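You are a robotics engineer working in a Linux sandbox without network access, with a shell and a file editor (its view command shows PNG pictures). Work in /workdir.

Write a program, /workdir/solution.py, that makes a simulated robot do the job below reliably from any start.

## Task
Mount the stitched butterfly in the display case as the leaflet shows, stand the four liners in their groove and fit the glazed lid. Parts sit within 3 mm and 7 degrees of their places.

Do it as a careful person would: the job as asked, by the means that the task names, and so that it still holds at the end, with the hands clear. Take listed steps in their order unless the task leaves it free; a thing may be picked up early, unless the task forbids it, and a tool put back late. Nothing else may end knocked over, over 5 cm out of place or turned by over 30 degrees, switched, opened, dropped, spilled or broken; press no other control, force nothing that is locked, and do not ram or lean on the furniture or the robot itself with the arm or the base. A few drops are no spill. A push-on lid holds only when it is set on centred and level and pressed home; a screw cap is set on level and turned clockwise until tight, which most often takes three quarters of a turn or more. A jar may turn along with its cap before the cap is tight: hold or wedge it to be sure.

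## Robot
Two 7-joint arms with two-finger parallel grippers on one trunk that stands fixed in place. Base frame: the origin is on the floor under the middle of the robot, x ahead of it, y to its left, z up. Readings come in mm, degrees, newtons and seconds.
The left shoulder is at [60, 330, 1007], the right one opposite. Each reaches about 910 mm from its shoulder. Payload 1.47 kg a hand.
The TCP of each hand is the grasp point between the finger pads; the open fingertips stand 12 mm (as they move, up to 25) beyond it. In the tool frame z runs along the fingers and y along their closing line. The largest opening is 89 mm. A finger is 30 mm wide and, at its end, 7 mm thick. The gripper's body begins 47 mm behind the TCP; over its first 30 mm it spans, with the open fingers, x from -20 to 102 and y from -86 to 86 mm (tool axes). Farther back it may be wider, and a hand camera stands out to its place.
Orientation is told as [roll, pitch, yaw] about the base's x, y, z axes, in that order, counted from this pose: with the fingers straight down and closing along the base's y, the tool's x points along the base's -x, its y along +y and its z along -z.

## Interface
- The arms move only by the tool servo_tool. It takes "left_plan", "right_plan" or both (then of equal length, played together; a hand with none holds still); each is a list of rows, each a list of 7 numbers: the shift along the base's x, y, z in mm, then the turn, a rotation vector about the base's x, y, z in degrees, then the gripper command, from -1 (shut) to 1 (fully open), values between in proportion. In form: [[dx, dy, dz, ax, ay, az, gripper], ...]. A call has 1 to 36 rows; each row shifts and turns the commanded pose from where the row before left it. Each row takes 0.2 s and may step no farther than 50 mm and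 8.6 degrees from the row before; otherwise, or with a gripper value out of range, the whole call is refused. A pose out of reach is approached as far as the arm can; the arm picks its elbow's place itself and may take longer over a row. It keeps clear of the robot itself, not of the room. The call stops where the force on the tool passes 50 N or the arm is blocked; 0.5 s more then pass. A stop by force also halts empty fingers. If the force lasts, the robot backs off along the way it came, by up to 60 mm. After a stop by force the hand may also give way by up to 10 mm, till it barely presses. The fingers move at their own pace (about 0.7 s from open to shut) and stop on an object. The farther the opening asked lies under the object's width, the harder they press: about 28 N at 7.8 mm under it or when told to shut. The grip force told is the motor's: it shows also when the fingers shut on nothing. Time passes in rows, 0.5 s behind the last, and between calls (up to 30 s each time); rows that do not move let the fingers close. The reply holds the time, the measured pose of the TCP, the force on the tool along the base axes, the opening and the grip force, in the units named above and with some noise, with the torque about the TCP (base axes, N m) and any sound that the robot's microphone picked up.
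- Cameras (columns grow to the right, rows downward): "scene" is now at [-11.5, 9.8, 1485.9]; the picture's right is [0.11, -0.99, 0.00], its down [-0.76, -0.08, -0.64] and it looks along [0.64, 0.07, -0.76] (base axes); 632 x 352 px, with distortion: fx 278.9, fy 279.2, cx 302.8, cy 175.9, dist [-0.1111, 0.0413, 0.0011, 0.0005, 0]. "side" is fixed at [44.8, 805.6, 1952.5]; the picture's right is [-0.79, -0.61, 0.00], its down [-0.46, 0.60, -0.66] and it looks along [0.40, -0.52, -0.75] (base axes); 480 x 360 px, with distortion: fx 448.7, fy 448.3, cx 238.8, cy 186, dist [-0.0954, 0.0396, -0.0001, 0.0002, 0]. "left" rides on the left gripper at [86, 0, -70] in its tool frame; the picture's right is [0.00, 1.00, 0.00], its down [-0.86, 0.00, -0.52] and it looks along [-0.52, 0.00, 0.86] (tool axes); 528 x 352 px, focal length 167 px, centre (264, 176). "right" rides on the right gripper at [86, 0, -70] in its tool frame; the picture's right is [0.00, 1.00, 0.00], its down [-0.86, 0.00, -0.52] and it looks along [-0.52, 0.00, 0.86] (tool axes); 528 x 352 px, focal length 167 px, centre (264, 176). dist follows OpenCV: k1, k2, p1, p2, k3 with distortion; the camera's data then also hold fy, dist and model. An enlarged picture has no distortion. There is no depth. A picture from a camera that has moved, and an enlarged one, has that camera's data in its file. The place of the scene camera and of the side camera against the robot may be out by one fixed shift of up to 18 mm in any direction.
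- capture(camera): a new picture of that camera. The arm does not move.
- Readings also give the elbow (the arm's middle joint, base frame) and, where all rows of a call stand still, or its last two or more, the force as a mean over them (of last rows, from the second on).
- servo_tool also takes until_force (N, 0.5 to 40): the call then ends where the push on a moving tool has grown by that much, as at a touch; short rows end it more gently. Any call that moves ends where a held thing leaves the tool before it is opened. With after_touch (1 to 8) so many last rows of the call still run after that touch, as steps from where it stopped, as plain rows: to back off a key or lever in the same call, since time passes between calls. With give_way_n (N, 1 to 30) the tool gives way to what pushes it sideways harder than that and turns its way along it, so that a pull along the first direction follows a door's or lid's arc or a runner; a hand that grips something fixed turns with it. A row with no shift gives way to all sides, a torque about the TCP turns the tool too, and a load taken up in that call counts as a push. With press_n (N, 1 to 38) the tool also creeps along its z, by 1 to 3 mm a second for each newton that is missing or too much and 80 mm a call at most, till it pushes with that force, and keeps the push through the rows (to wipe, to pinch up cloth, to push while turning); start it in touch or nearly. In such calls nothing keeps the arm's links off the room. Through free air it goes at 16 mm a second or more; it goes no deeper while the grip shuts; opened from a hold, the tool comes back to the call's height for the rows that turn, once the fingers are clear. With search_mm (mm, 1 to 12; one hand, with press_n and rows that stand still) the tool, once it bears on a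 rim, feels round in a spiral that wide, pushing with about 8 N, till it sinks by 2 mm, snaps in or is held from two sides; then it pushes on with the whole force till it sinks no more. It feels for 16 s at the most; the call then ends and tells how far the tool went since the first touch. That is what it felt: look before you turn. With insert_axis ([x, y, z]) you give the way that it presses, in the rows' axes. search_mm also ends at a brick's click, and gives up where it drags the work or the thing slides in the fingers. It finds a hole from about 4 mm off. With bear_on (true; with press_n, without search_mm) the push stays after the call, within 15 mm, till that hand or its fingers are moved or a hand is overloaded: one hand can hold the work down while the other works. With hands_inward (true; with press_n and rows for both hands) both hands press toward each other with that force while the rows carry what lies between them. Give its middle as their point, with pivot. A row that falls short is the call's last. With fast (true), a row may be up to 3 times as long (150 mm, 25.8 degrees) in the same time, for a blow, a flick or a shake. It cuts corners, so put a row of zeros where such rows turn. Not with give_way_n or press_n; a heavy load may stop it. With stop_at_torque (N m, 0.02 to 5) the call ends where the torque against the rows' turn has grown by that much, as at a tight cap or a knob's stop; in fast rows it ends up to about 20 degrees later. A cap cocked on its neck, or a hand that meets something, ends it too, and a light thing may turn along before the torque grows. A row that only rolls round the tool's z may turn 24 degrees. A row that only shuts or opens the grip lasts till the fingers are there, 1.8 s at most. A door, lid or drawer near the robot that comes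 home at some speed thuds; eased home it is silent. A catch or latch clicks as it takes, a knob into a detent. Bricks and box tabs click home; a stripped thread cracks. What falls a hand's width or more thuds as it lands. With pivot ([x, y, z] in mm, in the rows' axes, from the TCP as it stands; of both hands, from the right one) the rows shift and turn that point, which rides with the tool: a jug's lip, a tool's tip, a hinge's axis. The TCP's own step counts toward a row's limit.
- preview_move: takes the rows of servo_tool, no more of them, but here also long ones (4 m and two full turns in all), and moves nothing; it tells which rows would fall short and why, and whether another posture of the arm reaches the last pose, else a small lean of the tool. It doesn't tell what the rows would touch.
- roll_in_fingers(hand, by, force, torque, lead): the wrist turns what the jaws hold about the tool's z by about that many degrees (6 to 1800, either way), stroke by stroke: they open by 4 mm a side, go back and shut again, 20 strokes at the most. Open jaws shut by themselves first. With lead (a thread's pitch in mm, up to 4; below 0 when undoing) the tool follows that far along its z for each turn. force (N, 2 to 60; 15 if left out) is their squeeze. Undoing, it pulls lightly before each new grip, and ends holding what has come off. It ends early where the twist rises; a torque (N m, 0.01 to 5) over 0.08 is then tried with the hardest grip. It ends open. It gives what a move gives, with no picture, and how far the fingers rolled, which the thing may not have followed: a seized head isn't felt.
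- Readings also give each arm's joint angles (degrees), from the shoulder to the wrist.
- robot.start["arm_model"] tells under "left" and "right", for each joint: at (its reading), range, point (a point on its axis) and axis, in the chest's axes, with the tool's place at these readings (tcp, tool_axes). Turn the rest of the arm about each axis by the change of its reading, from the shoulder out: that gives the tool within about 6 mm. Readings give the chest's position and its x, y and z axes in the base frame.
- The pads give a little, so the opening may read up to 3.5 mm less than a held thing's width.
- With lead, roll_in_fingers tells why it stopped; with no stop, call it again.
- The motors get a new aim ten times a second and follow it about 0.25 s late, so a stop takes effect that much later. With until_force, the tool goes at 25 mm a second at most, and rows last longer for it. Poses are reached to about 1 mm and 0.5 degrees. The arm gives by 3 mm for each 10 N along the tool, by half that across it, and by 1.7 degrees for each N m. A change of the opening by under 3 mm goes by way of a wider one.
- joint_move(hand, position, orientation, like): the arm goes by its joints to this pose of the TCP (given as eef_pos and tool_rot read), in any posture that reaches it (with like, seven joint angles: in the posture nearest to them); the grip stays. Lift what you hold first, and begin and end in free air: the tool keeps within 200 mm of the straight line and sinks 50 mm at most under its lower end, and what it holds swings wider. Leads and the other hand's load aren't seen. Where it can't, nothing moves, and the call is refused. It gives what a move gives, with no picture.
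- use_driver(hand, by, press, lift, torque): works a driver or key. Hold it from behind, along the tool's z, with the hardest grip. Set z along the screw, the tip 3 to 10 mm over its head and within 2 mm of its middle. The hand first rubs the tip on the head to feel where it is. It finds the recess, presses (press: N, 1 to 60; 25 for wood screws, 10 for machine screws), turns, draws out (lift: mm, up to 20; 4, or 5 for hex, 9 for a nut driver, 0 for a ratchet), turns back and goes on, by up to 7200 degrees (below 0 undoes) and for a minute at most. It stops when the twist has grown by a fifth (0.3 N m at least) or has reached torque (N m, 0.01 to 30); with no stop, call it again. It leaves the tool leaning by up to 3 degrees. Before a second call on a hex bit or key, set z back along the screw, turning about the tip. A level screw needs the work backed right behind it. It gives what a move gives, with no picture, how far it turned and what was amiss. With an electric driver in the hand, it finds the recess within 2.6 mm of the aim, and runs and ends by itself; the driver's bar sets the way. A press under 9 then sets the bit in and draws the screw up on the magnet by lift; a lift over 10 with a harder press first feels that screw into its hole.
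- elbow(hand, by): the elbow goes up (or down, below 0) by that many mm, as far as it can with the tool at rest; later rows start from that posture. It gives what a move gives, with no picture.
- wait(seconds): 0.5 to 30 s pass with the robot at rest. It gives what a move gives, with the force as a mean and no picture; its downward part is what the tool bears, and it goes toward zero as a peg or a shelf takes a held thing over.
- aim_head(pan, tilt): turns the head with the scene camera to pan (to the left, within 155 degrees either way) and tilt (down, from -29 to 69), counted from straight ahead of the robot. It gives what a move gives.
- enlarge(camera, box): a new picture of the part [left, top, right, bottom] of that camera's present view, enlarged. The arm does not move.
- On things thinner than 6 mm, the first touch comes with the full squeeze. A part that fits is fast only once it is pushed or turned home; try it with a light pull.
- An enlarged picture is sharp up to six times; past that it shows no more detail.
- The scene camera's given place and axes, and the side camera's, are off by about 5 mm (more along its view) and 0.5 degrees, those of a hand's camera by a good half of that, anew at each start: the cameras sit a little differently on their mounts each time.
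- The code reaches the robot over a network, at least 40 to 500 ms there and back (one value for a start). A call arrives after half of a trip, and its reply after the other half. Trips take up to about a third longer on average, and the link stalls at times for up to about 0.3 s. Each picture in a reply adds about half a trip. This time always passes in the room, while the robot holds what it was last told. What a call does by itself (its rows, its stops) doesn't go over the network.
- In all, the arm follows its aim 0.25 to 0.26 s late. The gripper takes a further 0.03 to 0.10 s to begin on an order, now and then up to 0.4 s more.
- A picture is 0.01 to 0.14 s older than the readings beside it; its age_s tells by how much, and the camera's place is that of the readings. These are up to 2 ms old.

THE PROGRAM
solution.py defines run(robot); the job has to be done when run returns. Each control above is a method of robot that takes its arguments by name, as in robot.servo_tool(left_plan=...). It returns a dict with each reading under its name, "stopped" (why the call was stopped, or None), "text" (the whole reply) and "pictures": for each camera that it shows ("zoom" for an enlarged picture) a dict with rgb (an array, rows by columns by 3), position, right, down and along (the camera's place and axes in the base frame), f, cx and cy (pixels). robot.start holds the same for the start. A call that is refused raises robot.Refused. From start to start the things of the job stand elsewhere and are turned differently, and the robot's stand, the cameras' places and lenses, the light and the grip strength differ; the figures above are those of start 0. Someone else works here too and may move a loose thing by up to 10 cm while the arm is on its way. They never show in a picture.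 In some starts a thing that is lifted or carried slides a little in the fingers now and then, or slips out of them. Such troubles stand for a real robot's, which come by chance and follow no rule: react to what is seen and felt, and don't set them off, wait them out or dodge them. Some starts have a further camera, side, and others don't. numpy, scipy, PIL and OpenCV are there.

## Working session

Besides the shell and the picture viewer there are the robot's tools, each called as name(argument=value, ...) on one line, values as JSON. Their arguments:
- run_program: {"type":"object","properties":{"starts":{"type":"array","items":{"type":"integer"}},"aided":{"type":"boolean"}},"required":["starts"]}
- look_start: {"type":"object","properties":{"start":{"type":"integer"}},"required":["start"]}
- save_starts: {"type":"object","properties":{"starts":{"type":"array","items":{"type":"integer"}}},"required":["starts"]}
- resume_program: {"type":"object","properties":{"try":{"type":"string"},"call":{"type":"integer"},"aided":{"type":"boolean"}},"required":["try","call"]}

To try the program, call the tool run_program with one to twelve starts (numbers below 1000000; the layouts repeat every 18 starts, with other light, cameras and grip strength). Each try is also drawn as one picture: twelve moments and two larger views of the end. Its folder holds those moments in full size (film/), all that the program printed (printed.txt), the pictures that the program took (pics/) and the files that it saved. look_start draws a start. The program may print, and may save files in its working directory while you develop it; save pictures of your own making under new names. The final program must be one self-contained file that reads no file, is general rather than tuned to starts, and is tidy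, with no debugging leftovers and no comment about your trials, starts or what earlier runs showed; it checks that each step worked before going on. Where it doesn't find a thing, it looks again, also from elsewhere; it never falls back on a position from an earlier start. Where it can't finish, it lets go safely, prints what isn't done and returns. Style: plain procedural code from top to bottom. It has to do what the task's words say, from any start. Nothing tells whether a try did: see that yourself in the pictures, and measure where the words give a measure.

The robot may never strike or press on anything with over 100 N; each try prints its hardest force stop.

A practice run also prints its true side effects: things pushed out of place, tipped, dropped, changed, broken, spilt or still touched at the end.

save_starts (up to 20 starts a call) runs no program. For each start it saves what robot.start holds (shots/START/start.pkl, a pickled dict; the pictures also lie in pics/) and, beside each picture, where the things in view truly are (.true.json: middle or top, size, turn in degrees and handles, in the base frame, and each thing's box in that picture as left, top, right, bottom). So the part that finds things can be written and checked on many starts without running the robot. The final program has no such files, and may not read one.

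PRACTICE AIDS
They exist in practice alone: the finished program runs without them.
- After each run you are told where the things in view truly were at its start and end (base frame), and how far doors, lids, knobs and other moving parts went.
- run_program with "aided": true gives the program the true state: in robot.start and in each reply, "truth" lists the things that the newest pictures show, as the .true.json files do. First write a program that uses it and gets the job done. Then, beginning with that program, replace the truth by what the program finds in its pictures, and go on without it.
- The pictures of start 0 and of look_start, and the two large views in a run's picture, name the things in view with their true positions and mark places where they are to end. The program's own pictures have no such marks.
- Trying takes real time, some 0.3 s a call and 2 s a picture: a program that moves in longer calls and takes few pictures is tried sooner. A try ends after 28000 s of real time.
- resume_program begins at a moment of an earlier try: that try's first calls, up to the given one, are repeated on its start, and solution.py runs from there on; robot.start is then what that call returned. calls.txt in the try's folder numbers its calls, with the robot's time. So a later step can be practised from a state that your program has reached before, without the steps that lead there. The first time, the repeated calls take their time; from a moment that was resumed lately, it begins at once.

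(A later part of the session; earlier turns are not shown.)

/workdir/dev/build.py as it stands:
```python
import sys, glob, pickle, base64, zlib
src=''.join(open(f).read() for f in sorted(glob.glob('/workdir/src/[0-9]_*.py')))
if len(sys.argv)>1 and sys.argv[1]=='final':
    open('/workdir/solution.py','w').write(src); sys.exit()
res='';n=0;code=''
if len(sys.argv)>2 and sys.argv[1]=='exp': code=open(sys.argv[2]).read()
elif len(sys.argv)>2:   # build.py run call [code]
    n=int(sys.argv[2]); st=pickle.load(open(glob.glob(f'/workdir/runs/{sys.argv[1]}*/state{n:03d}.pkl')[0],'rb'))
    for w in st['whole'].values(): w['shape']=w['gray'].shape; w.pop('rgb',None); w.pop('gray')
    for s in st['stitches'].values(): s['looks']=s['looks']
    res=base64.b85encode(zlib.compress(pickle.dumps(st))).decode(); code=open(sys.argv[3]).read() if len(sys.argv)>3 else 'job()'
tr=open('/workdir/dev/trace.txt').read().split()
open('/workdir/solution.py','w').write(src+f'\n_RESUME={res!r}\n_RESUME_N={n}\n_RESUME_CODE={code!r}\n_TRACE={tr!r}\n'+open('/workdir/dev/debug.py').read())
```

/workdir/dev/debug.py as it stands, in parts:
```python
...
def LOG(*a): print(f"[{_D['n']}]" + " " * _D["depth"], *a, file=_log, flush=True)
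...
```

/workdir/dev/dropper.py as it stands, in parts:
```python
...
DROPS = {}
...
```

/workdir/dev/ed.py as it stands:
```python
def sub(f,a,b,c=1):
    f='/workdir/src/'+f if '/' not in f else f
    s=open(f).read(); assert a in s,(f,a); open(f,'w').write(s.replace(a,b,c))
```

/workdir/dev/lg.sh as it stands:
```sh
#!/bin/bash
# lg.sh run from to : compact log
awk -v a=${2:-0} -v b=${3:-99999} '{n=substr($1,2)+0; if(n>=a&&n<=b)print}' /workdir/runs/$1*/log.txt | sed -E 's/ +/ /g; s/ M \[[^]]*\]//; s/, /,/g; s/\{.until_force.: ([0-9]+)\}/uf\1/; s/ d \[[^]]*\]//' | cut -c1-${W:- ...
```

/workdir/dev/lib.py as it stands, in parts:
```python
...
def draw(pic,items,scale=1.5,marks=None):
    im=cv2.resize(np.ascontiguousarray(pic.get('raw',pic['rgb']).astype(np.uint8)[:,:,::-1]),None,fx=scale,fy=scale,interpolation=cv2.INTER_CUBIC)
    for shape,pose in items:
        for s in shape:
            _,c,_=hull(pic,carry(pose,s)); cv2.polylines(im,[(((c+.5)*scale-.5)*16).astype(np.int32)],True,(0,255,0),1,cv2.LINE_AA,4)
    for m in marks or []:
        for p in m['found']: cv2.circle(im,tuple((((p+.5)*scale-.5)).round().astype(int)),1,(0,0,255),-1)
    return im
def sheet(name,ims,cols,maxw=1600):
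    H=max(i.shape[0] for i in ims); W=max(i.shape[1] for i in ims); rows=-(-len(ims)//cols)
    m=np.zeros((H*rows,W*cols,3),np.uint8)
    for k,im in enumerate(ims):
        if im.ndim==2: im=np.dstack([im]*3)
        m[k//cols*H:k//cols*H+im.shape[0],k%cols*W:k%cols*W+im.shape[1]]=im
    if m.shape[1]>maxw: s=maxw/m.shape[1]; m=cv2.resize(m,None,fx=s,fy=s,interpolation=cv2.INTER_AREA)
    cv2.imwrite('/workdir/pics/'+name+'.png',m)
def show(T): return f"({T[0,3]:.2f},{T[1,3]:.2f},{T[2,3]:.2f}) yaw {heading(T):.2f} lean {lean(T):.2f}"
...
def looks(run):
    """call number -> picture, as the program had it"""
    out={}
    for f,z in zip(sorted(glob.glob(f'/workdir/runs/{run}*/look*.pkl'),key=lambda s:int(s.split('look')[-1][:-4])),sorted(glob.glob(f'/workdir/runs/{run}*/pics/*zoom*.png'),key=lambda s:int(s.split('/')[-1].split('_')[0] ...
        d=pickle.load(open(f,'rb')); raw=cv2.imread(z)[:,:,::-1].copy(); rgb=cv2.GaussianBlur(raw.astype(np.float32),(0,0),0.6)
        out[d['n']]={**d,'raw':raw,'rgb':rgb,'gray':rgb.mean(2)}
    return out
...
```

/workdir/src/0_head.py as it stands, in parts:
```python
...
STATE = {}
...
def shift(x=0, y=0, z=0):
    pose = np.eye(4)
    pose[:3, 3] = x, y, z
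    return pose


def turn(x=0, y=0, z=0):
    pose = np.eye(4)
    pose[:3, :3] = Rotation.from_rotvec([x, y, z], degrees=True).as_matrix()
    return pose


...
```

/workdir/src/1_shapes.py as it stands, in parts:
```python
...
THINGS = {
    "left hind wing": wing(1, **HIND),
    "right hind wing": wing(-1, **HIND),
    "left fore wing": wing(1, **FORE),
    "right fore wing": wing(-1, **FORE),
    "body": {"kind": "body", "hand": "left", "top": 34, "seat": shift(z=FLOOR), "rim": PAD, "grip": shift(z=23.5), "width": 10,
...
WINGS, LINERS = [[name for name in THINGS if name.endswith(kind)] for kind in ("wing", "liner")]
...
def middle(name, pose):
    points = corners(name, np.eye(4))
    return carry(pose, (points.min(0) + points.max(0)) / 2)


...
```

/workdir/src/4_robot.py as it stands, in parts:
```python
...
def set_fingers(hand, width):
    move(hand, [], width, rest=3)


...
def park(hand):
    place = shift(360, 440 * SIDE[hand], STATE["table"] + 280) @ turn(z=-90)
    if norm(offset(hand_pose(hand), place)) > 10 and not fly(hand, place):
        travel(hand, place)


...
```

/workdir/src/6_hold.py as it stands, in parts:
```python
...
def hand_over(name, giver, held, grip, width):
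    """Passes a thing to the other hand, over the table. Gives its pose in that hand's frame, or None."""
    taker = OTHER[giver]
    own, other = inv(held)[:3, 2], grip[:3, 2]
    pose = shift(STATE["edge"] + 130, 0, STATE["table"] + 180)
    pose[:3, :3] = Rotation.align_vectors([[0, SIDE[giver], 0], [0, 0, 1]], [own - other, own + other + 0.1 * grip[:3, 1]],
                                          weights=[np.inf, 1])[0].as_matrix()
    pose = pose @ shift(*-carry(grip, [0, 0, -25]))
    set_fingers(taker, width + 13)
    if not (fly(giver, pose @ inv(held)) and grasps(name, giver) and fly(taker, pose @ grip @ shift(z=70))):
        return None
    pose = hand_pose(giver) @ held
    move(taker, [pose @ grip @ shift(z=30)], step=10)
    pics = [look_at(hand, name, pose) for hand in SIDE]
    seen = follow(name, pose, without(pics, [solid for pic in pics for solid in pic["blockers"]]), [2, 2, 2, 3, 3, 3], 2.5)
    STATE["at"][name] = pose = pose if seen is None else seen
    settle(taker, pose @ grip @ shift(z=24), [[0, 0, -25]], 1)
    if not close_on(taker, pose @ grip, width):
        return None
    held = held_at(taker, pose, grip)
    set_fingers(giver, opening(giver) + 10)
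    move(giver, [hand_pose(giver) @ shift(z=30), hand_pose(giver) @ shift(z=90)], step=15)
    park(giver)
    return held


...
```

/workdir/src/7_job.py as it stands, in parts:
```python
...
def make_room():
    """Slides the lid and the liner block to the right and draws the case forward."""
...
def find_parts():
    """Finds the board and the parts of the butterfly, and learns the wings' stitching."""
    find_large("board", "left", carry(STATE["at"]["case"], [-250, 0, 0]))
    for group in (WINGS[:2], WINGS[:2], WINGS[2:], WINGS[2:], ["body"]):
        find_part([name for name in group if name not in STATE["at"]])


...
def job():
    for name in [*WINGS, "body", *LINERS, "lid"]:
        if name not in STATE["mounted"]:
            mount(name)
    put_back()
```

```bash
cd /workdir/dev; export PYTHONPATH=/workdir/dev; python3 - <<'EOF'
from ed import sub
sub('6_hold.py','''    set_fingers(taker, width + 13)
    if not''','''    set_fingers(taker, width + 13)
    park(giver)
    if not''')
EOF
(cat dropper.py; cat <<'EOF'
try:
    make_room(); find_parts()
    rng = np.random.default_rng(int(abs(STATE["home"]["case"][0, 3] * 70)))
    for n in list(rng.choice(WINGS, 2, replace=False)) + ["body", rng.choice(LINERS + ["lid"])]: DROPS[str(n)] = rng.uniform(0.1, 0.8)
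    job()
except Unfinished as e: LOG("UNFINISHED", e); print("UNFINISHED", e)
EOF
) > e7.py; python3 build.py exp e7.py
```

```text
(no output)
```

run_program(starts=[18,22,28,29], aided=true)

```text
start 18: the program ran to its end; ended at 465 s after 224 calls; force stops 0; side effects: none; picture: runs/020_start18/film.png
truly, at the start (base frame, mm): display case middle [782.0, 17.0, 756.0], turned -92.0 degrees; hind wing middle [571.0, 218.0, 755.0], turned -106.0 degrees; fore wing middle [664.0, 208.0, 759.0], turned -106.0 degrees; hind wing middle [607.0, 346.0, 755.0], turned -106.0 degrees; fore wing middle [692.0, 306.0, 759.0], turned -106.0 degrees; butterfly body middle [751.0, 273.0, 745.0], turned 165.0 degrees; long liner middle [663.0, 25.0, 763.0], turned -90.0 degrees; long liner middle [627.0, 25.0, 763.0], turned -90.0 degrees; short liner middle [591.0, 24.0, 763.0], turned -90.0 degrees; short liner middle [555.0, 24.0, 763.0], turned -90.0 degrees; glazed lid middle [633.0, -229.0, 754.0], turned -155.0 degrees; liner block middle [609.0, 25.0, 747.0], turned -90.0 degrees; wing board middle [634.0, 269.0, 747.0], turned -106.0 degrees
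truly, at the end (base frame, mm): display case middle [588.0, 7.0, 756.0], turned -92.0 degrees; hind wing middle [570.0, 33.0, 755.0], turned -93.0 degrees; fore wing middle [664.0, 207.0, 759.0], turned -106.0 degrees; hind wing middle [555.0, 182.0, 762.0], turned -21.0 degrees; fore wing middle [692.0, 306.0, 759.0], turned -106.0 degrees; butterfly body middle [751.0, 273.0, 745.0], turned 165.0 degrees; long liner middle [663.0, -208.0, 763.0], turned -89.0 degrees; long liner middle [627.0, -209.0, 763.0], turned -89.0 degrees; short liner middle [591.0, -211.0, 763.0], turned -90.0 degrees; short liner middle [555.0, -211.0, 763.0], turned -89.0 degrees; glazed lid middle [612.0, -450.0, 754.0], turned -154.0 degrees; liner block middle [609.0, -210.0, 747.0], turned -89.0 degrees
truly, parts that move: top drawer unit drawer slides from 0 (shut) to 455 (open) mm: 0 at the start, 0 to 0 on the way, 0 at the end
UNFINISHED the right hind wing isn't to be seen
calls 223 real 761 sim 465.0 mounted 1

start 22: the program ran to its end; ended at 686 s after 305 calls; force stops 0; side effects: none; picture: runs/020_start22/film.png
truly, at the start (base frame, mm): display case middle [672.0, -53.0, 756.0], turned -88.0 degrees; hind wing middle [491.0, 133.0, 755.0], turned -95.0 degrees; fore wing middle [656.0, 137.0, 753.0], turned 168.0 degrees; hind wing middle [503.0, 265.0, 755.0], turned -95.0 degrees; fore wing middle [593.0, 242.0, 759.0], turned -95.0 degrees; butterfly body middle [500.0, 199.0, 763.0], turned -95.0 degrees; long liner middle [562.0, -35.0, 763.0], turned -90.0 degrees; long liner middle [526.0, -35.0, 763.0], turned -90.0 degrees; short liner middle [490.0, -35.0, 763.0], turned -90.0 degrees; short liner middle [454.0, -35.0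, 763.0], turned -90.0 degrees; glazed lid middle [562.0, -374.0, 754.0], turned -97.0 degrees; wing board middle [543.0, 195.0, 747.0], turned -95.0 degrees; liner block middle [508.0, -35.0, 747.0], turned -90.0 degrees; butterfly leaflet middle [880.0, -35.0, 873.0], turned -90.0 degrees; linen square middle [843.0, -473.0, 753.0]; wool pressing mat middle [840.0, -470.0, 746.0], turned -90.0 degrees
truly, at the end (base frame, mm): display case middle [567.0, -62.0, 756.0], turned -88.0 degrees; hind wing middle [494.0, 129.0, 763.0], turned -41.0 degrees; fore wing middle [656.0, 137.0, 753.0], turned 168.0 degrees; hind wing middle [503.0, 264.0, 755.0], turned -95.0 degrees; fore wing middle [594.0, 242.0, 759.0], turned -95.0 degrees; butterfly body middle [501.0, 198.0, 763.0], turned -95.0 degrees; long liner middle [561.0, -275.0, 763.0], turned -89.0 degrees; long liner middle [524.0, -276.0, 763.0], turned -89.0 degrees; short liner middle [488.0, -278.0, 763.0], turned -90.0 degrees; short liner middle [452.0, -277.0, 763.0], turned -90.0 degrees; glazed lid middle [517.0, -507.0, 754.0], turned -97.0 degrees; liner block middle [506.0, -277.0, 747.0], turned -89.0 degrees; butterfly leaflet middle [880.0, -35.0, 873.0], turned -90.0 degrees
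UNFINISHED the left hind wing isn't to be seen
calls 304 real 1094 sim 685.3 mounted 0

start 28: the program ran to its end; ended at 1494 s after 703 calls; force stops 0; side effects: none; picture: runs/020_start28/film.png
truly, at the start (base frame, mm): display case middle [672.0, 67.0, 756.0], turned -91.0 degrees; hind wing middle [483.0, 244.0, 755.0], turned -96.0 degrees; fore wing middle [576.0, 250.0, 759.0], turned -96.0 degrees; hind wing middle [496.0, 376.0, 755.0], turned -96.0 degrees; fore wing middle [586.0, 352.0, 759.0], turned -96.0 degrees; butterfly body middle [667.0, 278.0, 757.0], turned -174.0 degrees; long liner middle [562.0, 65.0, 763.0], turned -90.0 degrees; long liner middle [526.0, 65.0, 763.0], turned -90.0 degrees; short liner middle [490.0, 65.0, 763.0], turned -90.0 degrees; short liner middle [454.0, 65.0, 763.0], turned -90.0 degrees; glazed lid middle [547.0, -166.0, 754.0], turned 99.0 degrees; liner block middle [508.0, 65.0, 747.0], turned -90.0 degrees; wing board middle [536.0, 306.0, 747.0], turned -96.0 degrees
truly, at the end (base frame, mm): display case middle [558.0, 62.0, 756.0], turned -91.0 degrees; hind wing middle [539.0, 87.0, 755.0], turned -91.0 degrees; fore wing middle [583.0, 98.0, 759.0], turned -92.0 degrees; hind wing middle [538.0, 37.0, 755.0], turned -91.0 degrees; fore wing middle [581.0, 25.0, 759.0], turned -91.0 degrees; butterfly body middle [608.0, 138.0, 789.0], turned -6.0 degrees; long liner middle [561.0, -158.0, 763.0], turned -89.0 degrees; long liner middle [525.0, -159.0, 763.0], turned -89.0 degrees; short liner middle [489.0, -161.0, 763.0], turned -90.0 degrees; short liner middle [453.0, -160.0, 763.0], turned -90.0 degrees; glazed lid middle [502.0, -392.0, 754.0], turned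 99.0 degrees; wing board middle [535.0, 303.0, 747.0], turned -95.0 degrees; liner block middle [507.0, -160.0, 747.0], turned -89.0 degrees; embroidery hoop middle [754.0, 338.0, 744.0], turned -20.0 degrees; butterfly leaflet middle [880.0, 65.0, 873.0], turned -90.0 degrees
solution.py:1496: UserWarning: Gimbal lock detected. Setting third angle to zero since it is not possible to uniquely determine all angles.
  try: r = f(*a, **k)
UNFINISHED the body isn't to be seen
calls 698 real 2609 sim 1493.7 mounted 4

start 29: the program ran to its end; ended at 381 s after 195 calls; force stops 0; side effects: none; picture: runs/020_start29/film.png
truly, at the start (base frame, mm): display case middle [778.0, -49.0, 756.0], turned -90.0 degrees; hind wing middle [599.0, 139.0, 755.0], turned -90.0 degrees; fore wing middle [755.0, 143.0, 753.0], turned -119.0 degrees; hind wing middle [599.0, 271.0, 755.0], turned -90.0 degrees; fore wing middle [691.0, 256.0, 759.0], turned -90.0 degrees; butterfly body middle [602.0, 205.0, 763.0], turned -90.0 degrees; long liner middle [662.0, -35.0, 763.0], turned -90.0 degrees; long liner middle [626.0, -35.0, 763.0], turned -90.0 degrees; short liner middle [590.0, -35.0, 763.0], turned -90.0 degrees; short liner middle [554.0, -35.0, 763.0], turned -90.0 degrees; glazed lid middle [639.0, -360.0, 754.0], turned -97.0 degrees; liner block middle [608.0, -35.0, 747.0], turned -90.0 degrees
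truly, at the end (base frame, mm): display case middle [609.0, -58.0, 756.0], turned -90.0 degrees; hind wing middle [600.0, 141.0, 763.0], turned -19.0 degrees; fore wing middle [755.0, 143.0, 753.0], turned -119.0 degrees; hind wing middle [599.0, 271.0, 755.0], turned -90.0 degrees; fore wing middle [691.0, 256.0, 759.0], turned -90.0 degrees; butterfly body middle [602.0, 205.0, 763.0], turned -90.0 degrees; long liner middle [662.0, -272.0, 763.0], turned -89.0 degrees; long liner middle [626.0, -273.0, 763.0], turned -89.0 degrees; short liner middle [590.0, -275.0, 763.0], turned -90.0 degrees; short liner middle [554.0, -274.0, 763.0], turned -89.0 degrees; glazed lid middle [637.0, -502.0, 754.0], turned -97.0 degrees; liner block middle [608.0, -274.0, 747.0], turned -89.0 degrees
truly, parts that move: top drawer unit drawer slides from 0 (shut) to 455 (open) mm: 0 at the start, 0 to 0 on the way, 0 at the end
UNFINISHED the left hind wing isn't to be seen
calls 194 real 636 sim 380.8 mounted 0
```

```bash
cd /workdir/dev; cat > lo.sh <<'EOF'
#!/bin/bash
# outline of a run: no moves, no fits
grep -v "  \. \| fit \| T \|> feel\|< feel\|> take_hold\|> gauge\|> hover\|> find_large\|> plan_pick\|> pick_up\|> press_home\|> is_seated\|> insert" /workdir/runs/$1/log.txt | awk -v a=${2:-0} -v b=${3:-9999} '{n=$1; gsub(/[\[\]]/,"",n); if (n+0>=a && n+0<=b) print}' | sed -E 's/ +/ /g' | cut -c1-${W:-130}
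EOF
chmod +x lo.sh; ./lo.sh 020_start29 60; echo; ./lo.sh 020_start18 110
```

```text
[63] > calibrate_head
[66] > find_parts
[68] < find_large (645.2,205.8,740.1|-89.4,0.0) 
[68] > find_part [left hind wing,right hind wing]
[70] > identify_wing [left hind wing,right hind wing] (602.8,137.6,740.1|-180.0,0.0)
[74] < identify_wing [left hind wing,(600.6,140.7,746.9|-89.0,0.2)] 
[74] > find_part [right hind wing]
[76] > identify_wing [right hind wing] (600.8,273.6,740.1|-180.0,0.0)
[80] < identify_wing [right hind wing,(600.6,272.4,746.9|-89.0,0.2)] 
[80] > find_part [left fore wing,right fore wing]
[82] > identify_wing [left fore wing,right fore wing] (690.8,257.6,740.1|-50.0,0.0)
[86] < identify_wing [right fore wing,(690.5,256.2,746.6|-89.6,0.3)] 
[86] > find_part [left fore wing]
[88] > identify_wing [left fore wing] (756.8,147.6,740.1|-180.0,0.0)
[92] < identify_wing [left fore wing,(755.2,146.5,741.8|-117.8,0.3)] 
[92] > find_part [body]
[94] > identify_body (604.8,205.6,740.1|-180.0,0.0) pic
[98] < identify_body [body,(604.3,206.0,744.0|-89.6,0.0)] 
[98] > mount left hind wing
[103] < take_hold True 
[104] < pick_up [left,(1.7,-5.5,-35.7|8.5,0.0)] 
[107] DROP left hind wing 0.42
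[107] < insert False 
[108] > set_down left hind wing left (1.7,-5.5,-35.7|8.5,0.0)
[113] < find_large (609.0,-56.4,740.1|-89.1,0.0) 
[113] > find_part [left hind wing]
[115] > recognise_wing left hind wing (596.3,71.3,740.1|-180.0,0.0)
[124] < recognise_wing [left hind wing,(599.0,77.0,740.5|-101.3,0.1)] 
[124] < plan_pick [left,[[(-7.7,-5.8,34.7|-75.0,15.0),49.08],[(0.0,-0.0,-18.7|0.0,180.0),5],[(-0.9,5.2,35.8|-8.5,0.0),35]]] 
[128] < take_hold True 
[131] > hand_over left hind wing left (-3.7,17.7,-31.3|75.0,15.0) (0.0,-0.0,-18.7|0.0,180.0) 5
[146] < hand_over (0.0,-1.2,-19.7|0.0,180.0) 
[147] > hand_over left hind wing right (0.0,-1.2,-19.7|0.0,180.0) (-0.9,5.2,35.8|-8.5,0.0) 35
[149] REFUSED joint_move right [637. -30. 915.] [90. 9. 0.] it found no way there; nothing moved
[149] > set_down left hind wing right (0.0,-1.2,-19.7|0.0,180.0)
[155] < pick_up [None,None] 
[155] > find_part [left hind wing]
[159] > recognise_wing left hind wing (604.6,136.7,740.1|-135.0,0.0)
[172] > recognise_wing left hind wing (604.6,136.7,740.1|-135.0,0.0)
[194] UNFINISHED the left hind wing isn't to be seen

[113] < take_hold True 
[114] < pick_up [left,(1.7,-5.0,-36.0|8.5,0.0)] 
[118] < hover (2.7,-5.2,-36.0|10.1,1.0) [ 2.69 -5.24 -35.95 0.53 0.81 10.08]
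[123] < insert True 
[127] < is_seated True [ 0.08 0.46 0.42 0.21 -0.04 -0.19]
[127] > mount right hind wing
[132] < take_hold True 
[133] < pick_up [left,(-1.7,-4.0,-36.9|-8.5,0.0)] 
[136] DROP right hind wing 0.11
[136] < insert False 
[137] > set_down right hind wing left (-1.7,-4.0,-36.9|-8.5,0.0)
[142] < find_large (589.1,7.0,739.9|-91.4,0.0) 
[142] > find_part [right hind wing]
[144] > recognise_wing right hind wing (615.1,318.8,739.9|-180.0,0.0)
[154] < recognise_wing [right hind wing,(607.3,319.9,756.0|-96.9,33.1)] 
[154] < plan_pick [left,[[(2.6,-2.3,38.5|15.0,30.0),35.62],[(0.0,-0.0,-18.7|0.0,180.0),5],[(0.9,5.2,35.8|8.5,0.0),35]]] 
[158] < take_hold True 
[161] > hand_over right hind wing left (-1.9,-16.8,-35.6|-15.0,30.0) (0.0,-0.0,-18.7|0.0,180.0) 5
[176] < hand_over (0.0,0.1,-17.4|0.0,180.0) 
[177] > hand_over right hind wing right (0.0,0.1,-17.4|0.0,180.0) (0.9,5.2,35.8|8.5,0.0) 35
[179] REFUSED joint_move right [618. -28. 915.] [90. -8. -0.] it found no way there; nothing moved
[179] > set_down right hind wing right (0.0,0.1,-17.4|0.0,180.0)
[185] < pick_up [None,None] 
[185] > find_part [right hind wing]
[189] > recognise_wing right hind wing (555.6,182.1,739.9|-135.0,0.0)
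[200] > recognise_wing right hind wing (553.7,186.7,739.9|-180.0,0.0)
[223] UNFINISHED the right hind wing isn't to be seen
```

```bash
cd /workdir/dev; ./lo.sh 020_start22 100 | grep -v "take_hold True"; echo; ./lo.sh 020_start28 100 | grep -v "take_hold True\|< hover\|< find_large\|> set_down\|insert False"| cut -c1-150
```

```text
[103] < pick_up [left,(1.7,-3.3,-35.4|8.5,0.0)] 
[106] DROP left hind wing 0.53
[106] < insert False 
[107] > set_down left hind wing left (1.7,-3.3,-35.4|8.5,0.0)
[112] < find_large (568.2,-62.5,740.2|-87.2,0.0) 
[112] > find_part [left hind wing]
[114] > recognise_wing left hind wing (523.7,47.2,740.2|-180.0,0.0)
[124] < recognise_wing [left hind wing,(521.8,36.6,744.3|-82.6,42.0)] 
[124] < plan_pick [left,[[(8.6,-1.6,33.8|-105.0,45.0),58.51],[(0.0,-0.0,-18.7|0.0,180.0),5],[(-0.9,5.2,35.8|-8.5,0.0),35]]] 
[132] > hand_over left hind wing left (0.6,17.6,-33.4|105.0,45.0) (0.0,-0.0,-18.7|0.0,180.0) 5
[148] > set_down left hind wing left (0.6,17.6,-33.4|105.0,45.0)
[154] < pick_up [None,None] 
[154] > find_part [left hind wing]
[156] > recognise_wing left hind wing (492.7,130.8,740.2|-180.0,0.0)
[166] < recognise_wing [left hind wing,(492.9,126.6,752.9|-97.5,29.2)] 
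[166] < plan_pick [left,[[(-7.5,-5.9,37.3|-75.0,30.0),48.93],[(0.0,-0.0,-18.7|0.0,180.0),5],[(-0.9,5.2,35.8|-8.5,0.0),35]]] 
[173] > hand_over left hind wing left (-3.7,25.1,-28.7|75.0,30.0) (0.0,-0.0,-18.7|0.0,180.0) 5
[179] > set_down left hind wing left (-3.7,25.1,-28.7|75.0,30.0)
[182] < pick_up [None,None] 
[182] > find_part [left hind wing]
[184] > recognise_wing left hind wing (495.8,130.5,740.2|-45.0,0.0)
[194] < recognise_wing [left hind wing,(490.5,123.5,755.2|-122.2,34.2)] 
[194] < plan_pick [left,[[(13.8,-3.0,32.0|75.0,30.0),58.51],[(0.0,-0.0,-18.7|0.0,180.0),5],[(-0.9,5.2,35.8|-8.5,0.0),35]]] 
[201] > hand_over left hind wing left (-0.6,-5.3,-34.9|-75.0,30.0) (0.0,-0.0,-18.7|0.0,180.0) 5
[216] > set_down left hind wing left (-0.6,-5.3,-34.9|-75.0,30.0)
[222] < pick_up [None,None] 
[222] > find_part [left hind wing]
[224] > recognise_wing left hind wing (494.7,132.8,740.2|-180.0,0.0)
[233] < recognise_wing [left hind wing,(493.5,127.4,752.5|-95.1,27.3)] 
[233] < plan_pick [left,[[(13.8,-3.0,32.0|-105.0,30.0),58.51],[(0.0,-0.0,-18.7|0.0,180.0),5],[(-0.9,5.2,35.8|-8.5,0.0),35]]] 
[240] > hand_over left hind wing left (0.6,4.8,-34.9|105.0,30.0) (0.0,-0.0,-18.7|0.0,180.0) 5
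[255] < hand_over (0.0,-0.1,-17.7|0.0,180.0) 
[256] > hand_over left hind wing right (0.0,-0.1,-17.7|0.0,180.0) (-0.9,5.2,35.8|-8.5,0.0) 35
[258] REFUSED joint_move right [518. -28. 915.] [90. 9. 0.] it found no way there; nothing moved
[258] > set_down left hind wing right (0.0,-0.1,-17.7|0.0,180.0)
[265] < pick_up [None,None] 
[265] > find_part [left hind wing]
[269] > recognise_wing left hind wing (494.7,122.8,740.2|-135.0,0.0)
[281] > recognise_wing left hind wing (494.7,122.8,740.2|-135.0,0.0)
[304] UNFINISHED the left hind wing isn't to be seen

[105] < pick_up [left,(1.7,-5.4,-35.4|8.5,0.0)] 
[112] < insert True 
[116] < is_seated True [-0.06 0.41 0.96 0.02 -0.25 -0.25]
[116] > mount right hind wing
[122] < pick_up [left,(-1.7,-4.3,-34.4|-8.5,0.0)] 
[125] DROP right hind wing 0.59
[131] > find_part [right hind wing]
[133] > recognise_wing right hind wing (519.2,176.6,740.0|-180.0,0.0)
[142] < recognise_wing [right hind wing,(519.1,176.9,740.3|-92.8,0.1)] 
[142] < plan_pick [left,[[(-4.4,-1.5,29.8|-90.0,0.0),55.90],[(0.0,-0.0,-18.7|0.0,180.0),5],[(0.9,5.2,35.8|8.5,0.0),35]]] 
[149] > hand_over right hind wing left (-1.5,3.2,-29.3|90.0,0.0) (0.0,-0.0,-18.7|0.0,180.0) 5
[165] REFUSED joint_move left [ 360. 440. 1020.] [ 0. 0. -180.] it found no way there; nothing moved
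[171] < pick_up [None,None] 
[171] > find_part [right hind wing]
[174] > recognise_wing right hind wing (498.6,368.8,740.0|-180.0,0.0)
[183] < recognise_wing [right hind wing,(496.3,375.9,752.3|-94.8,27.1)] 
[183] < plan_pick [left,[[(-13.0,-2.8,30.4|-75.0,15.0),58.51],[(0.0,-0.0,-18.7|0.0,180.0),5],[(0.9,5.2,35.8|8.5,0.0),35]]] 
[190] > hand_over right hind wing left (0.6,5.1,-32.6|75.0,15.0) (0.0,-0.0,-18.7|0.0,180.0) 5
[192] REFUSED joint_move left [ 360. 440. 1020.] [ 0. 0. -180.] it found no way there; nothing moved
[194] REFUSED joint_move left [504. 25. 930.] [ 50. -78. -140.] it found no way there; nothing moved
[199] < pick_up [None,None] 
[199] > find_part [right hind wing]
[203] > recognise_wing right hind wing (500.6,368.8,740.0|-180.0,0.0)
[211] < recognise_wing [right hind wing,(496.5,377.0,752.7|-92.0,28.5)] 
[211] < plan_pick [left,[[(-11.5,-2.4,27.6|-75.0,30.0),58.51],[(0.0,-0.0,-18.7|0.0,180.0),5],[(0.9,5.2,35.8|8.5,0.0),35]]] 
[218] > hand_over right hind wing left (0.6,-2.7,-31.7|75.0,30.0) (0.0,-0.0,-18.7|0.0,180.0) 5
[240] < pick_up [None,None] 
[240] > find_part [right hind wing]
[242] > recognise_wing right hind wing (498.6,370.8,740.0|-180.0,0.0)
[250] < recognise_wing [right hind wing,(495.6,379.2,754.2|-86.9,32.0)] 
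[250] < plan_pick [left,[[(-15.6,-3.5,26.5|-75.0,45.0),58.51],[(0.0,-0.0,-18.7|0.0,180.0),5],[(0.9,5.2,35.8|8.5,0.0),35]]] 
[257] > hand_over right hind wing left (0.6,-7.2,-28.7|75.0,45.0) (0.0,-0.0,-18.7|0.0,180.0) 5
[277] < pick_up [None,None] 
[277] > find_part [right hind wing]
[279] > recognise_wing right hind wing (504.6,374.8,740.0|-180.0,0.0)
[287] < recognise_wing [right hind wing,(495.1,379.4,754.9|-97.0,29.9)] 
[287] < plan_pick [left,[[(-9.2,-2.3,30.7|-60.0,30.0),58.23],[(0.0,-0.0,-18.7|0.0,180.0),5],[(0.9,5.2,35.8|8.5,0.0),35]]] 
[295] > hand_over right hind wing left (2.7,-7.2,-30.8|60.0,30.0) (0.0,-0.0,-18.7|0.0,180.0) 5
[316] < pick_up [None,None] 
[316] > find_part [right hind wing]
[318] > recognise_wing right hind wing (500.6,376.8,740.0|-180.0,0.0)
[326] < recognise_wing [right hind wing,(492.5,379.7,755.0|-111.3,25.0)] 
[326] < plan_pick [left,[[(0.9,5.2,35.8|8.5,0.0),35]]] 
[334] < pick_up [left,(-1.7,-5.3,-35.5|-8.5,0.0)] 
[346] < insert True 
[350] < is_seated True [ 0.35 -0.5 -0. -0.02 -0.04 -0.54]
[350] > mount left fore wing
[356] < pick_up [left,(1.9,2.0,-45.2|-48.0,0.0)] 
[368] < insert True 
[372] < is_seated True [-0.04 -0.36 0.62 -0.12 0.01 -0.79]
[372] > mount right fore wing
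[379] < pick_up [left,(-1.9,1.7,-44.7|48.0,0.0)] 
[382] DROP right fore wing 0.44
[388] > find_part [right fore wing]
[390] > recognise_wing right fore wing (600.1,218.1,740.0|-55.0,0.0)
[401] < recognise_wing [right fore wing,(579.6,215.6,760.3|-117.7,61.0)] 
[401] < plan_pick [right,[[(42.6,5.1,23.0|135.0,90.0),6.00],[(-0.2,-2.7,44.7|-48.0,0.0),37.50]]] 
[411] > hand_over right fore wing right (-23.0,32.2,-26.7|-135.0,90.0) (-0.2,-2.7,44.7|-48.0,0.0) 37.50
[414] REFUSED joint_move right [539. -15. 942.] [45. -4. 0.] it found no way there; nothing moved
[420] < pick_up [None,None] 
[420] > find_part [right fore wing]
[424] > recognise_wing right fore wing (544.0,181.7,740.0|-45.0,0.0)
[434] < recognise_wing [right fore wing,(530.3,179.7,741.7|-77.7,38.5)] 
[434] < plan_pick [left,[[(-8.7,-12.4,49.3|-30.0,45.0),39.15],[(0.0,-0.0,-18.7|0.0,180.0),5],[(-0.2,-2.7,44.7|-48.0,0.0),37.50]]] 
[441] > hand_over right fore wing left (1.4,-24.8,-46.1|30.0,45.0) (0.0,-0.0,-18.7|0.0,180.0) 5
[462] < pick_up [None,None] 
[462] > find_part [right fore wing]
[464] > recognise_wing right fore wing (600.9,360.5,740.0|-50.0,0.0)
[474] < recognise_wing [right fore wing,(580.3,356.2,758.7|-109.5,56.0)] 
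[474] < plan_pick [left,[[(1.7,-3.2,34.7|30.0,45.0),66.29],[(0.0,-0.0,-18.7|0.0,180.0),5],[(-0.2,-2.7,44.7|-48.0,0.0),37.50]]] 
[481] > hand_over right fore wing left (0.2,-21.6,-26.8|-30.0,45.0) (0.0,-0.0,-18.7|0.0,180.0) 5
[504] < pick_up [None,None] 
[504] > find_part [right fore wing]
[506] > recognise_wing right fore wing (480.9,364.5,740.0|-60.0,0.0)
[515] < recognise_wing [right fore wing,(494.3,383.6,760.3|-89.9,57.6)] 
[515] < plan_pick [left,[[(-41.8,-13.6,23.0|-30.0,90.0),6.00],[(-0.2,-2.7,44.7|-48.0,0.0),37.50]]] 
[525] > hand_over right fore wing left (-23.0,32.9,-29.6|30.0,90.0) (-0.2,-2.7,44.7|-48.0,0.0) 37.50
[540] < hand_over (-1.9,1.1,-43.6|48.0,0.0) 
[541] < pick_up [right,(-1.9,1.1,-43.6|48.0,0.0)] 
[556] < insert True 
[560] < is_seated True [ 0.13 0.33 1.74 -0.12 -0.12 0.02]
[560] > mount body
[568] < pick_up [left,(0.0,-0.4,-49.1|0.0,0.0)] 
[571] DROP body 0.1
[571] < gauge None 
[577] > find_part [body]
[579] > identify_body (617.7,209.6,740.0|-75.0,0.0) pic
[583] < identify_body [body,(639.1,216.2,744.1|-172.5,56.6)] 
[583] < plan_pick [left,[[(-18.0,-2.4,28.8|90.0,60.0),55.30],[(0.0,-0.0,-8.7|0.0,180.0),8],[(0.0,0.0,48.3|0.0,0.0),10]]] 
[590] > hand_over body left (2.5,16.4,-30.8|-90.0,60.0) (0.0,-0.0,-8.7|0.0,180.0) 8
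[605] < hand_over (0.0,0.7,-8.8|0.0,180.0) 
[606] > hand_over body right (0.0,0.7,-8.8|0.0,180.0) (0.0,0.0,48.3|0.0,0.0) 10
[608] REFUSED joint_move right [506. -32. 921.] [ 90. -90. 0.] it found no way there; nothing moved
[614] < pick_up [None,None] 
[614] > find_part [body]
[618] > identify_body (607.2,135.1,740.0|-95.0,0.0) pic
[622] > identify_body (799.2,203.1,740.0|-100.0,0.0) pic
[626] > identify_body (603.2,-16.9,740.0|-10.0,0.0) pic
[633] > identify_body (607.0,141.3,740.0|-95.0,0.0) pic
[637] > identify_body (799.0,201.3,740.0|-100.0,0.0) pic
[641] > identify_body (515.0,139.3,740.0|-15.0,0.0) pic
[647] > identify_body (390.3,286.6,740.0|-180.0,0.0) pic
[651] > identify_body (494.3,122.6,740.0|-85.0,0.0) pic
[657] > identify_body (386.1,199.5,740.0|-5.0,0.0) pic
[661] > identify_body (492.1,-2.5,740.0|-90.0,0.0) pic
[667] > identify_body (532.2,176.5,740.0|-5.0,0.0) pic
[673] > identify_body (489.8,4.7,740.0|-90.0,0.0) pic
[677] > identify_body (519.8,142.7,740.0|-5.0,0.0) pic
[683] > identify_body (386.6,383.3,740.0|-180.0,0.0) pic
[690] > identify_body (491.1,56.7,740.0|-85.0,0.0) pic
[694] > identify_body (491.1,98.7,740.0|-90.0,0.0) pic
[698] UNFINISHED the body isn't to be seen
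```

```bash
cd /workdir/dev; W=300 ./lg.sh 020_start22 124 148 | sed -E 's/stopped in row [0-9]+ \((left|right) hand\): //' | cut -c1-220; echo; W=300 ./lg.sh 020_start28 146 166 | sed -E 's/stopped in row [0-9]+ \((left|right) hand\): //' | cut -c1-220
```

```text
[124] < recognise_wing [left hind wing,(521.8,36.6,744.3|-82.6,42.0)] 
[124] > pick_up left hind wing
[124] > plan_pick left hind wing
[124] < plan_pick [left,[[(8.6,-1.6,33.8|-105.0,45.0),58.51],[(0.0,-0.0,-18.7|0.0,180.0),5],[(-0.9,5.2,35.8|-8.5,0.0),35]]] 
[124] > take_hold left hind wing left (8.6,-1.6,33.8|-105.0,45.0) 58.51 False
[125] . l 16 [ 8. 3. -4.1] g72 (509.3,49.2,829.7|176.5,10.6) F [0.4,0.3,0.0] w 71.3 0.1 J [31,18,3,120,-15,36,-47]
[126] . l 6 [ 4.5 1.9 -30. ] g72 (514.7,52.0,797.8|176.5,10.6) F [0.0,0.7,0.0] w 71.3 0.0 J [31,22,2,119,-17,32,-46]
[127] . l 3 [-0.9 -0.9 1.9] g72 (512.8,51.0,799.8|176.5,10.6) F [-0.2,0.3,0.0] w 71.3 0.0 J [31,21,2,120,-17,32,-46]
[128] . l 8 [ 5.4 1.5 -24.7] g72 uf5 (518.2,52.2,778.2|176.4,10.8) F [-0.4,-0.3,0.8] w 71.3 0.1 J [31,25,1,119,-18,30,-45]
[129] . l 3 [0. 0. 0.] g50 (518.2,52.1,778.5|176.4,10.8) F [0.1,0.1,0.8] w 59.3 23.9 J [31,25,1,119,-18,30,-45]
[129] < take_hold True 
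[130] . l 5 [-2.5 -0.9 13.8] g50 (516.7,51.6,791.0|176.3,10.8) F [0.4,-0.6,-0.2] w 59.3 24.1 J [31,23,2,119,-18,31,-45]
[131] . l 4 [ 0. 0. 50.] g50 (514.6,50.3,842.4|176.4,10.8) F [-0.9,0.2,-0.1] w 59.3 23.9 J [30,17,3,118,-15,38,-47]
[132] . l 1 [0. 0. 0.] g50 (514.7,50.4,842.3|176.4,10.8) F [-0.5,-0.3,-1.3] w 59.3 24.7 J [30,17,3,118,-15,38,-47]
[132] > hand_over left hind wing left (0.6,17.6,-33.4|105.0,45.0) (0.0,-0.0,-18.7|0.0,180.0) 5
[133] . r 3 [0. 0. 0.] g18 (359.7,-440.2,1020.3|-90.0,0.1) F [0.9,-0.8,0.0] w 17.6 0.1 J [-21,-31,1,137,0,74,-20]
[134] . l 3 [ 0. 0. 67.9] g50 (516.0,50.9,908.5|176.3,10.8) F [0.2,0.5,-0.7] w 59.3 24.3 J [29,11,4,114,-13,48,-50]
[135] . joint_move [-21.3,-31.3,0.8,136.9,0.5,74.5,-20.8] (359.1,440.4,1020.1|-90.0,0.1) t 256.3
[136] . joint_move [-56.0,57.0,80.5,128.6,27.2,23.0,-107.5] (521.0,32.3,919.3|178.5,67.5) t 260.3
[137] . l 1 [0. 0. 0.] g50 (520.6,32.0,918.8|178.5,67.4) F [0.0,-0.7,-0.3] w 59.0 22.5 J [-56,56,80,128,27,23,-107]
[138] . joint_move [-68.0,49.5,85.2,129.5,31.7,34.3,-93.5] (519.1,-87.4,957.2|-13.8,67.7) t 264.4
[139] . r 6 [ -0.3 36.6 -16.5] g18 (519.4,-51.8,938.9|-14.0,67.4) F [-0.2,0.0,-0.2] w 17.6 0.0 J [-60,51,82,129,32,27,-94]
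[140] T hind wing[519,3,919]y65t113
[142] . r 5 [ 1.5 -1.6 2.9] g18 (519.9,-52.5,943.0|-10.5,67.4) F [0.1,-0.3,0.0] w 17.6 0.0 J [-61,51,83,128,31,28,-96]
[143] . r 3 [ 1. -0.9 -1.2] g18 (521.6,-52.7,941.8|-10.6,67.8) F [-0.6,0.6,0.4] w 17.6 0.1 J [-60,52,82,128,31,28,-96]
[144] . r 7 [-0.6 21.5 -9.2] g18 uf5 (520.4,-32.5,933.0|-10.6,67.2) F [-1.1,1.2,0.2] w 17.6 0.1 J [-56,53,81,128,31,25,-96]
[145] . r 3 [0. 0. 0.] g0 (520.3,-32.5,933.0|-10.6,67.2) F [-0.2,0.3,-0.4] w 0.1 22.2 J [-56,53,81,128,31,25,-96]
[146] . r 3 [0. 0. 0.] g15 (520.3,-32.5,933.0|-10.6,67.2) F [-0.5,0.2,0.6] w 14.7 0.0 J [-56,53,81,128,31,25,-96]
[147] . r 4 [ -0.1 -27.7 11.6] g15 (520.0,-59.5,944.6|-10.5,67.2) F [0.3,-0.1,-1.0] w 14.7 0.0 J [-62,51,83,128,30,29,-95]
[148] . joint_move [-21.8,-31.4,1.3,137.0,0.6,74.4,-20.7] (359.5,-440.2,1020.3|-90.1,0.1) t 280.9
[148] > set_down left hind wing left (0.6,17.6,-33.4|105.0,45.0)

[146] . l 3 [0. 0. 0.] g47 (518.6,180.2,769.6|177.5,0.2) F [0.2,0.1,0.8] w 57.0 24.5 J [-3,22,21,125,-13,34,-64]
[146] < take_hold True 
[147] . l 5 [ 0. 0. 14.] g47 (518.6,181.4,784.5|177.5,0.2) F [-0.2,-0.5,0.0] w 57.0 24.3 J [-3,20,21,125,-12,35,-65]
[148] . l 4 [ 0. 0. 50.] g47 (518.2,182.0,834.3|177.5,0.2) F [0.7,-0.1,0.1] w 57.0 24.7 J [-5,14,24,124,-8,42,-68]
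[149] . l 1 [0. 0. 0.] g47 (518.2,181.9,833.9|177.5,0.2) F [-0.6,0.7,0.4] w 57.0 24.7 J [-5,14,24,124,-8,42,-68]
[149] > hand_over right hind wing left (-1.5,3.2,-29.3|90.0,0.0) (0.0,-0.0,-18.7|0.0,180.0) 5
[150] . r 3 [0. 0. 0.] g18 (360.0,-440.0,1020.0|-89.9,0.0) F [0.4,-0.9,0.4] w 17.8 0.1 J [-21,-31,1,136,0,74,-20]
[151] . l 3 [ 0. 0. 76.1] g47 (518.7,182.0,909.6|177.5,0.2) F [-0.1,0.4,-0.4] w 57.0 24.6 J [-6,6,25,119,-3,54,-72]
[152] . joint_move [-21.6,-31.2,1.1,136.9,0.6,74.5,-21.0] (359.5,440.6,1019.9|-90.2,0.1) t 282.2
[153] . joint_move [-61.1,89.8,80.1,130.8,13.7,21.2,-111.1] (504.8,22.4,917.1|-179.8,89.9) t 285.9
[154] . l 1 [0. 0. 0.] g47 (504.6,23.4,917.3|-179.9,89.9) F [1.2,-0.2,-0.6] w 57.0 24.7 J [-61,89,80,130,13,21,-111]
[155] . joint_move [-71.9,85.9,79.1,131.7,13.7,32.0,-110.8] (506.2,-94.8,920.5|-0.0,90.0) t 290.6
[156] . r 6 [-0.3 40.2 -0.1] g18 (505.9,-54.5,920.1|-0.1,90.0) F [-0.3,0.5,0.0] w 17.8 0.0 J [-66,87,79,131,14,25,-111]
[157] T hind wing[504,3,919]y-58t90
[159] . r 3 [-1.5 2.6 -6.9] g18 (503.6,-51.6,913.1|-1.3,92.2) F [-1.0,0.3,0.3] w 17.8 0.0 J [-66,91,78,132,14,24,-113]
[160] . r 7 [ 1.1 23.7 0.9] g18 uf5 (505.6,-29.7,913.6|-1.3,91.7) F [-0.1,0.2,1.0] w 17.8 0.0 J [-62,91,79,131,14,21,-113]
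[161] . r 3 [0. 0. 0.] g0 (506.0,-30.2,913.4|-1.3,91.7) F [0.5,-3.0,0.2] w 0.0 21.7 J [-62,91,79,131,14,21,-112]
[162] . r 3 [0. 0. 0.] g15 (506.0,-29.2,913.4|-1.3,91.7) F [0.0,0.1,0.3] w 14.9 0.1 J [-62,91,79,131,14,21,-113]
[163] . r 4 [ -0.4 -30. -0.9] g15 (504.9,-59.2,912.7|-1.3,91.7) F [-0.2,0.2,-0.8] w 14.9 0.1 J [-67,90,78,131,13,25,-112]
[164] . joint_move [-21.7,-31.4,1.2,137.0,0.8,74.3,-21.2] (359.6,-440.2,1020.0|-89.8,0.1) t 305.8
[164] > set_down right hind wing left (-1.5,3.2,-29.3|90.0,0.0)
[165] . l 1 [0. 0. 0.] g47 (504.8,23.1,917.1|-179.9,89.9) F [-0.8,0.1,-0.2] w 57.0 24.3 J [-61,89,80,130,13,21,-111]
[165] REFUSED joint_move left [ 360. 440. 1020.] [ 0. 0. -180.] it found no way there; nothing moved
[166] . l 24 [-144.8 416.9 102.9] g47 (359.4,438.4,1020.9|-90.1,0.1) F [-0.3,0.3,0.1] w 57.0 24.0 J [-151,41,143,135,-23,80,3]
```

```bash
cd /workdir/dev; cat > v3.py <<'EOF'
from lib import *
ims=[]
for run,ks,name,held,st in (('020_start28',(157,158),'right hind wing',shift(-1.5,3.2,-29.3)@turn(z=90),116),('020_start22',(140,141),'left hind wing',None,None)):
    L=looks(run)
    if held is None: held=shift(0.6,17.6,-33.4)@inv(turn(z=-105)@turn(x=45))
    T=L[ks[0]]['hand']@held
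    print(show(T),middle(name,T))
    for k in ks: ims.append(draw(L[k],[(THINGS[name]['shape'],T)],1.4))
sheet('a',ims,2)
EOF
python3 v3.py
```

```text
(504.48,-5.97,919.13) yaw -89.85 lean 89.84 [503.05   3.53 918.96]
(519.65,-6.23,921.83) yaw -75.55 lean 22.48 [518.    -3.13 930.78]
```

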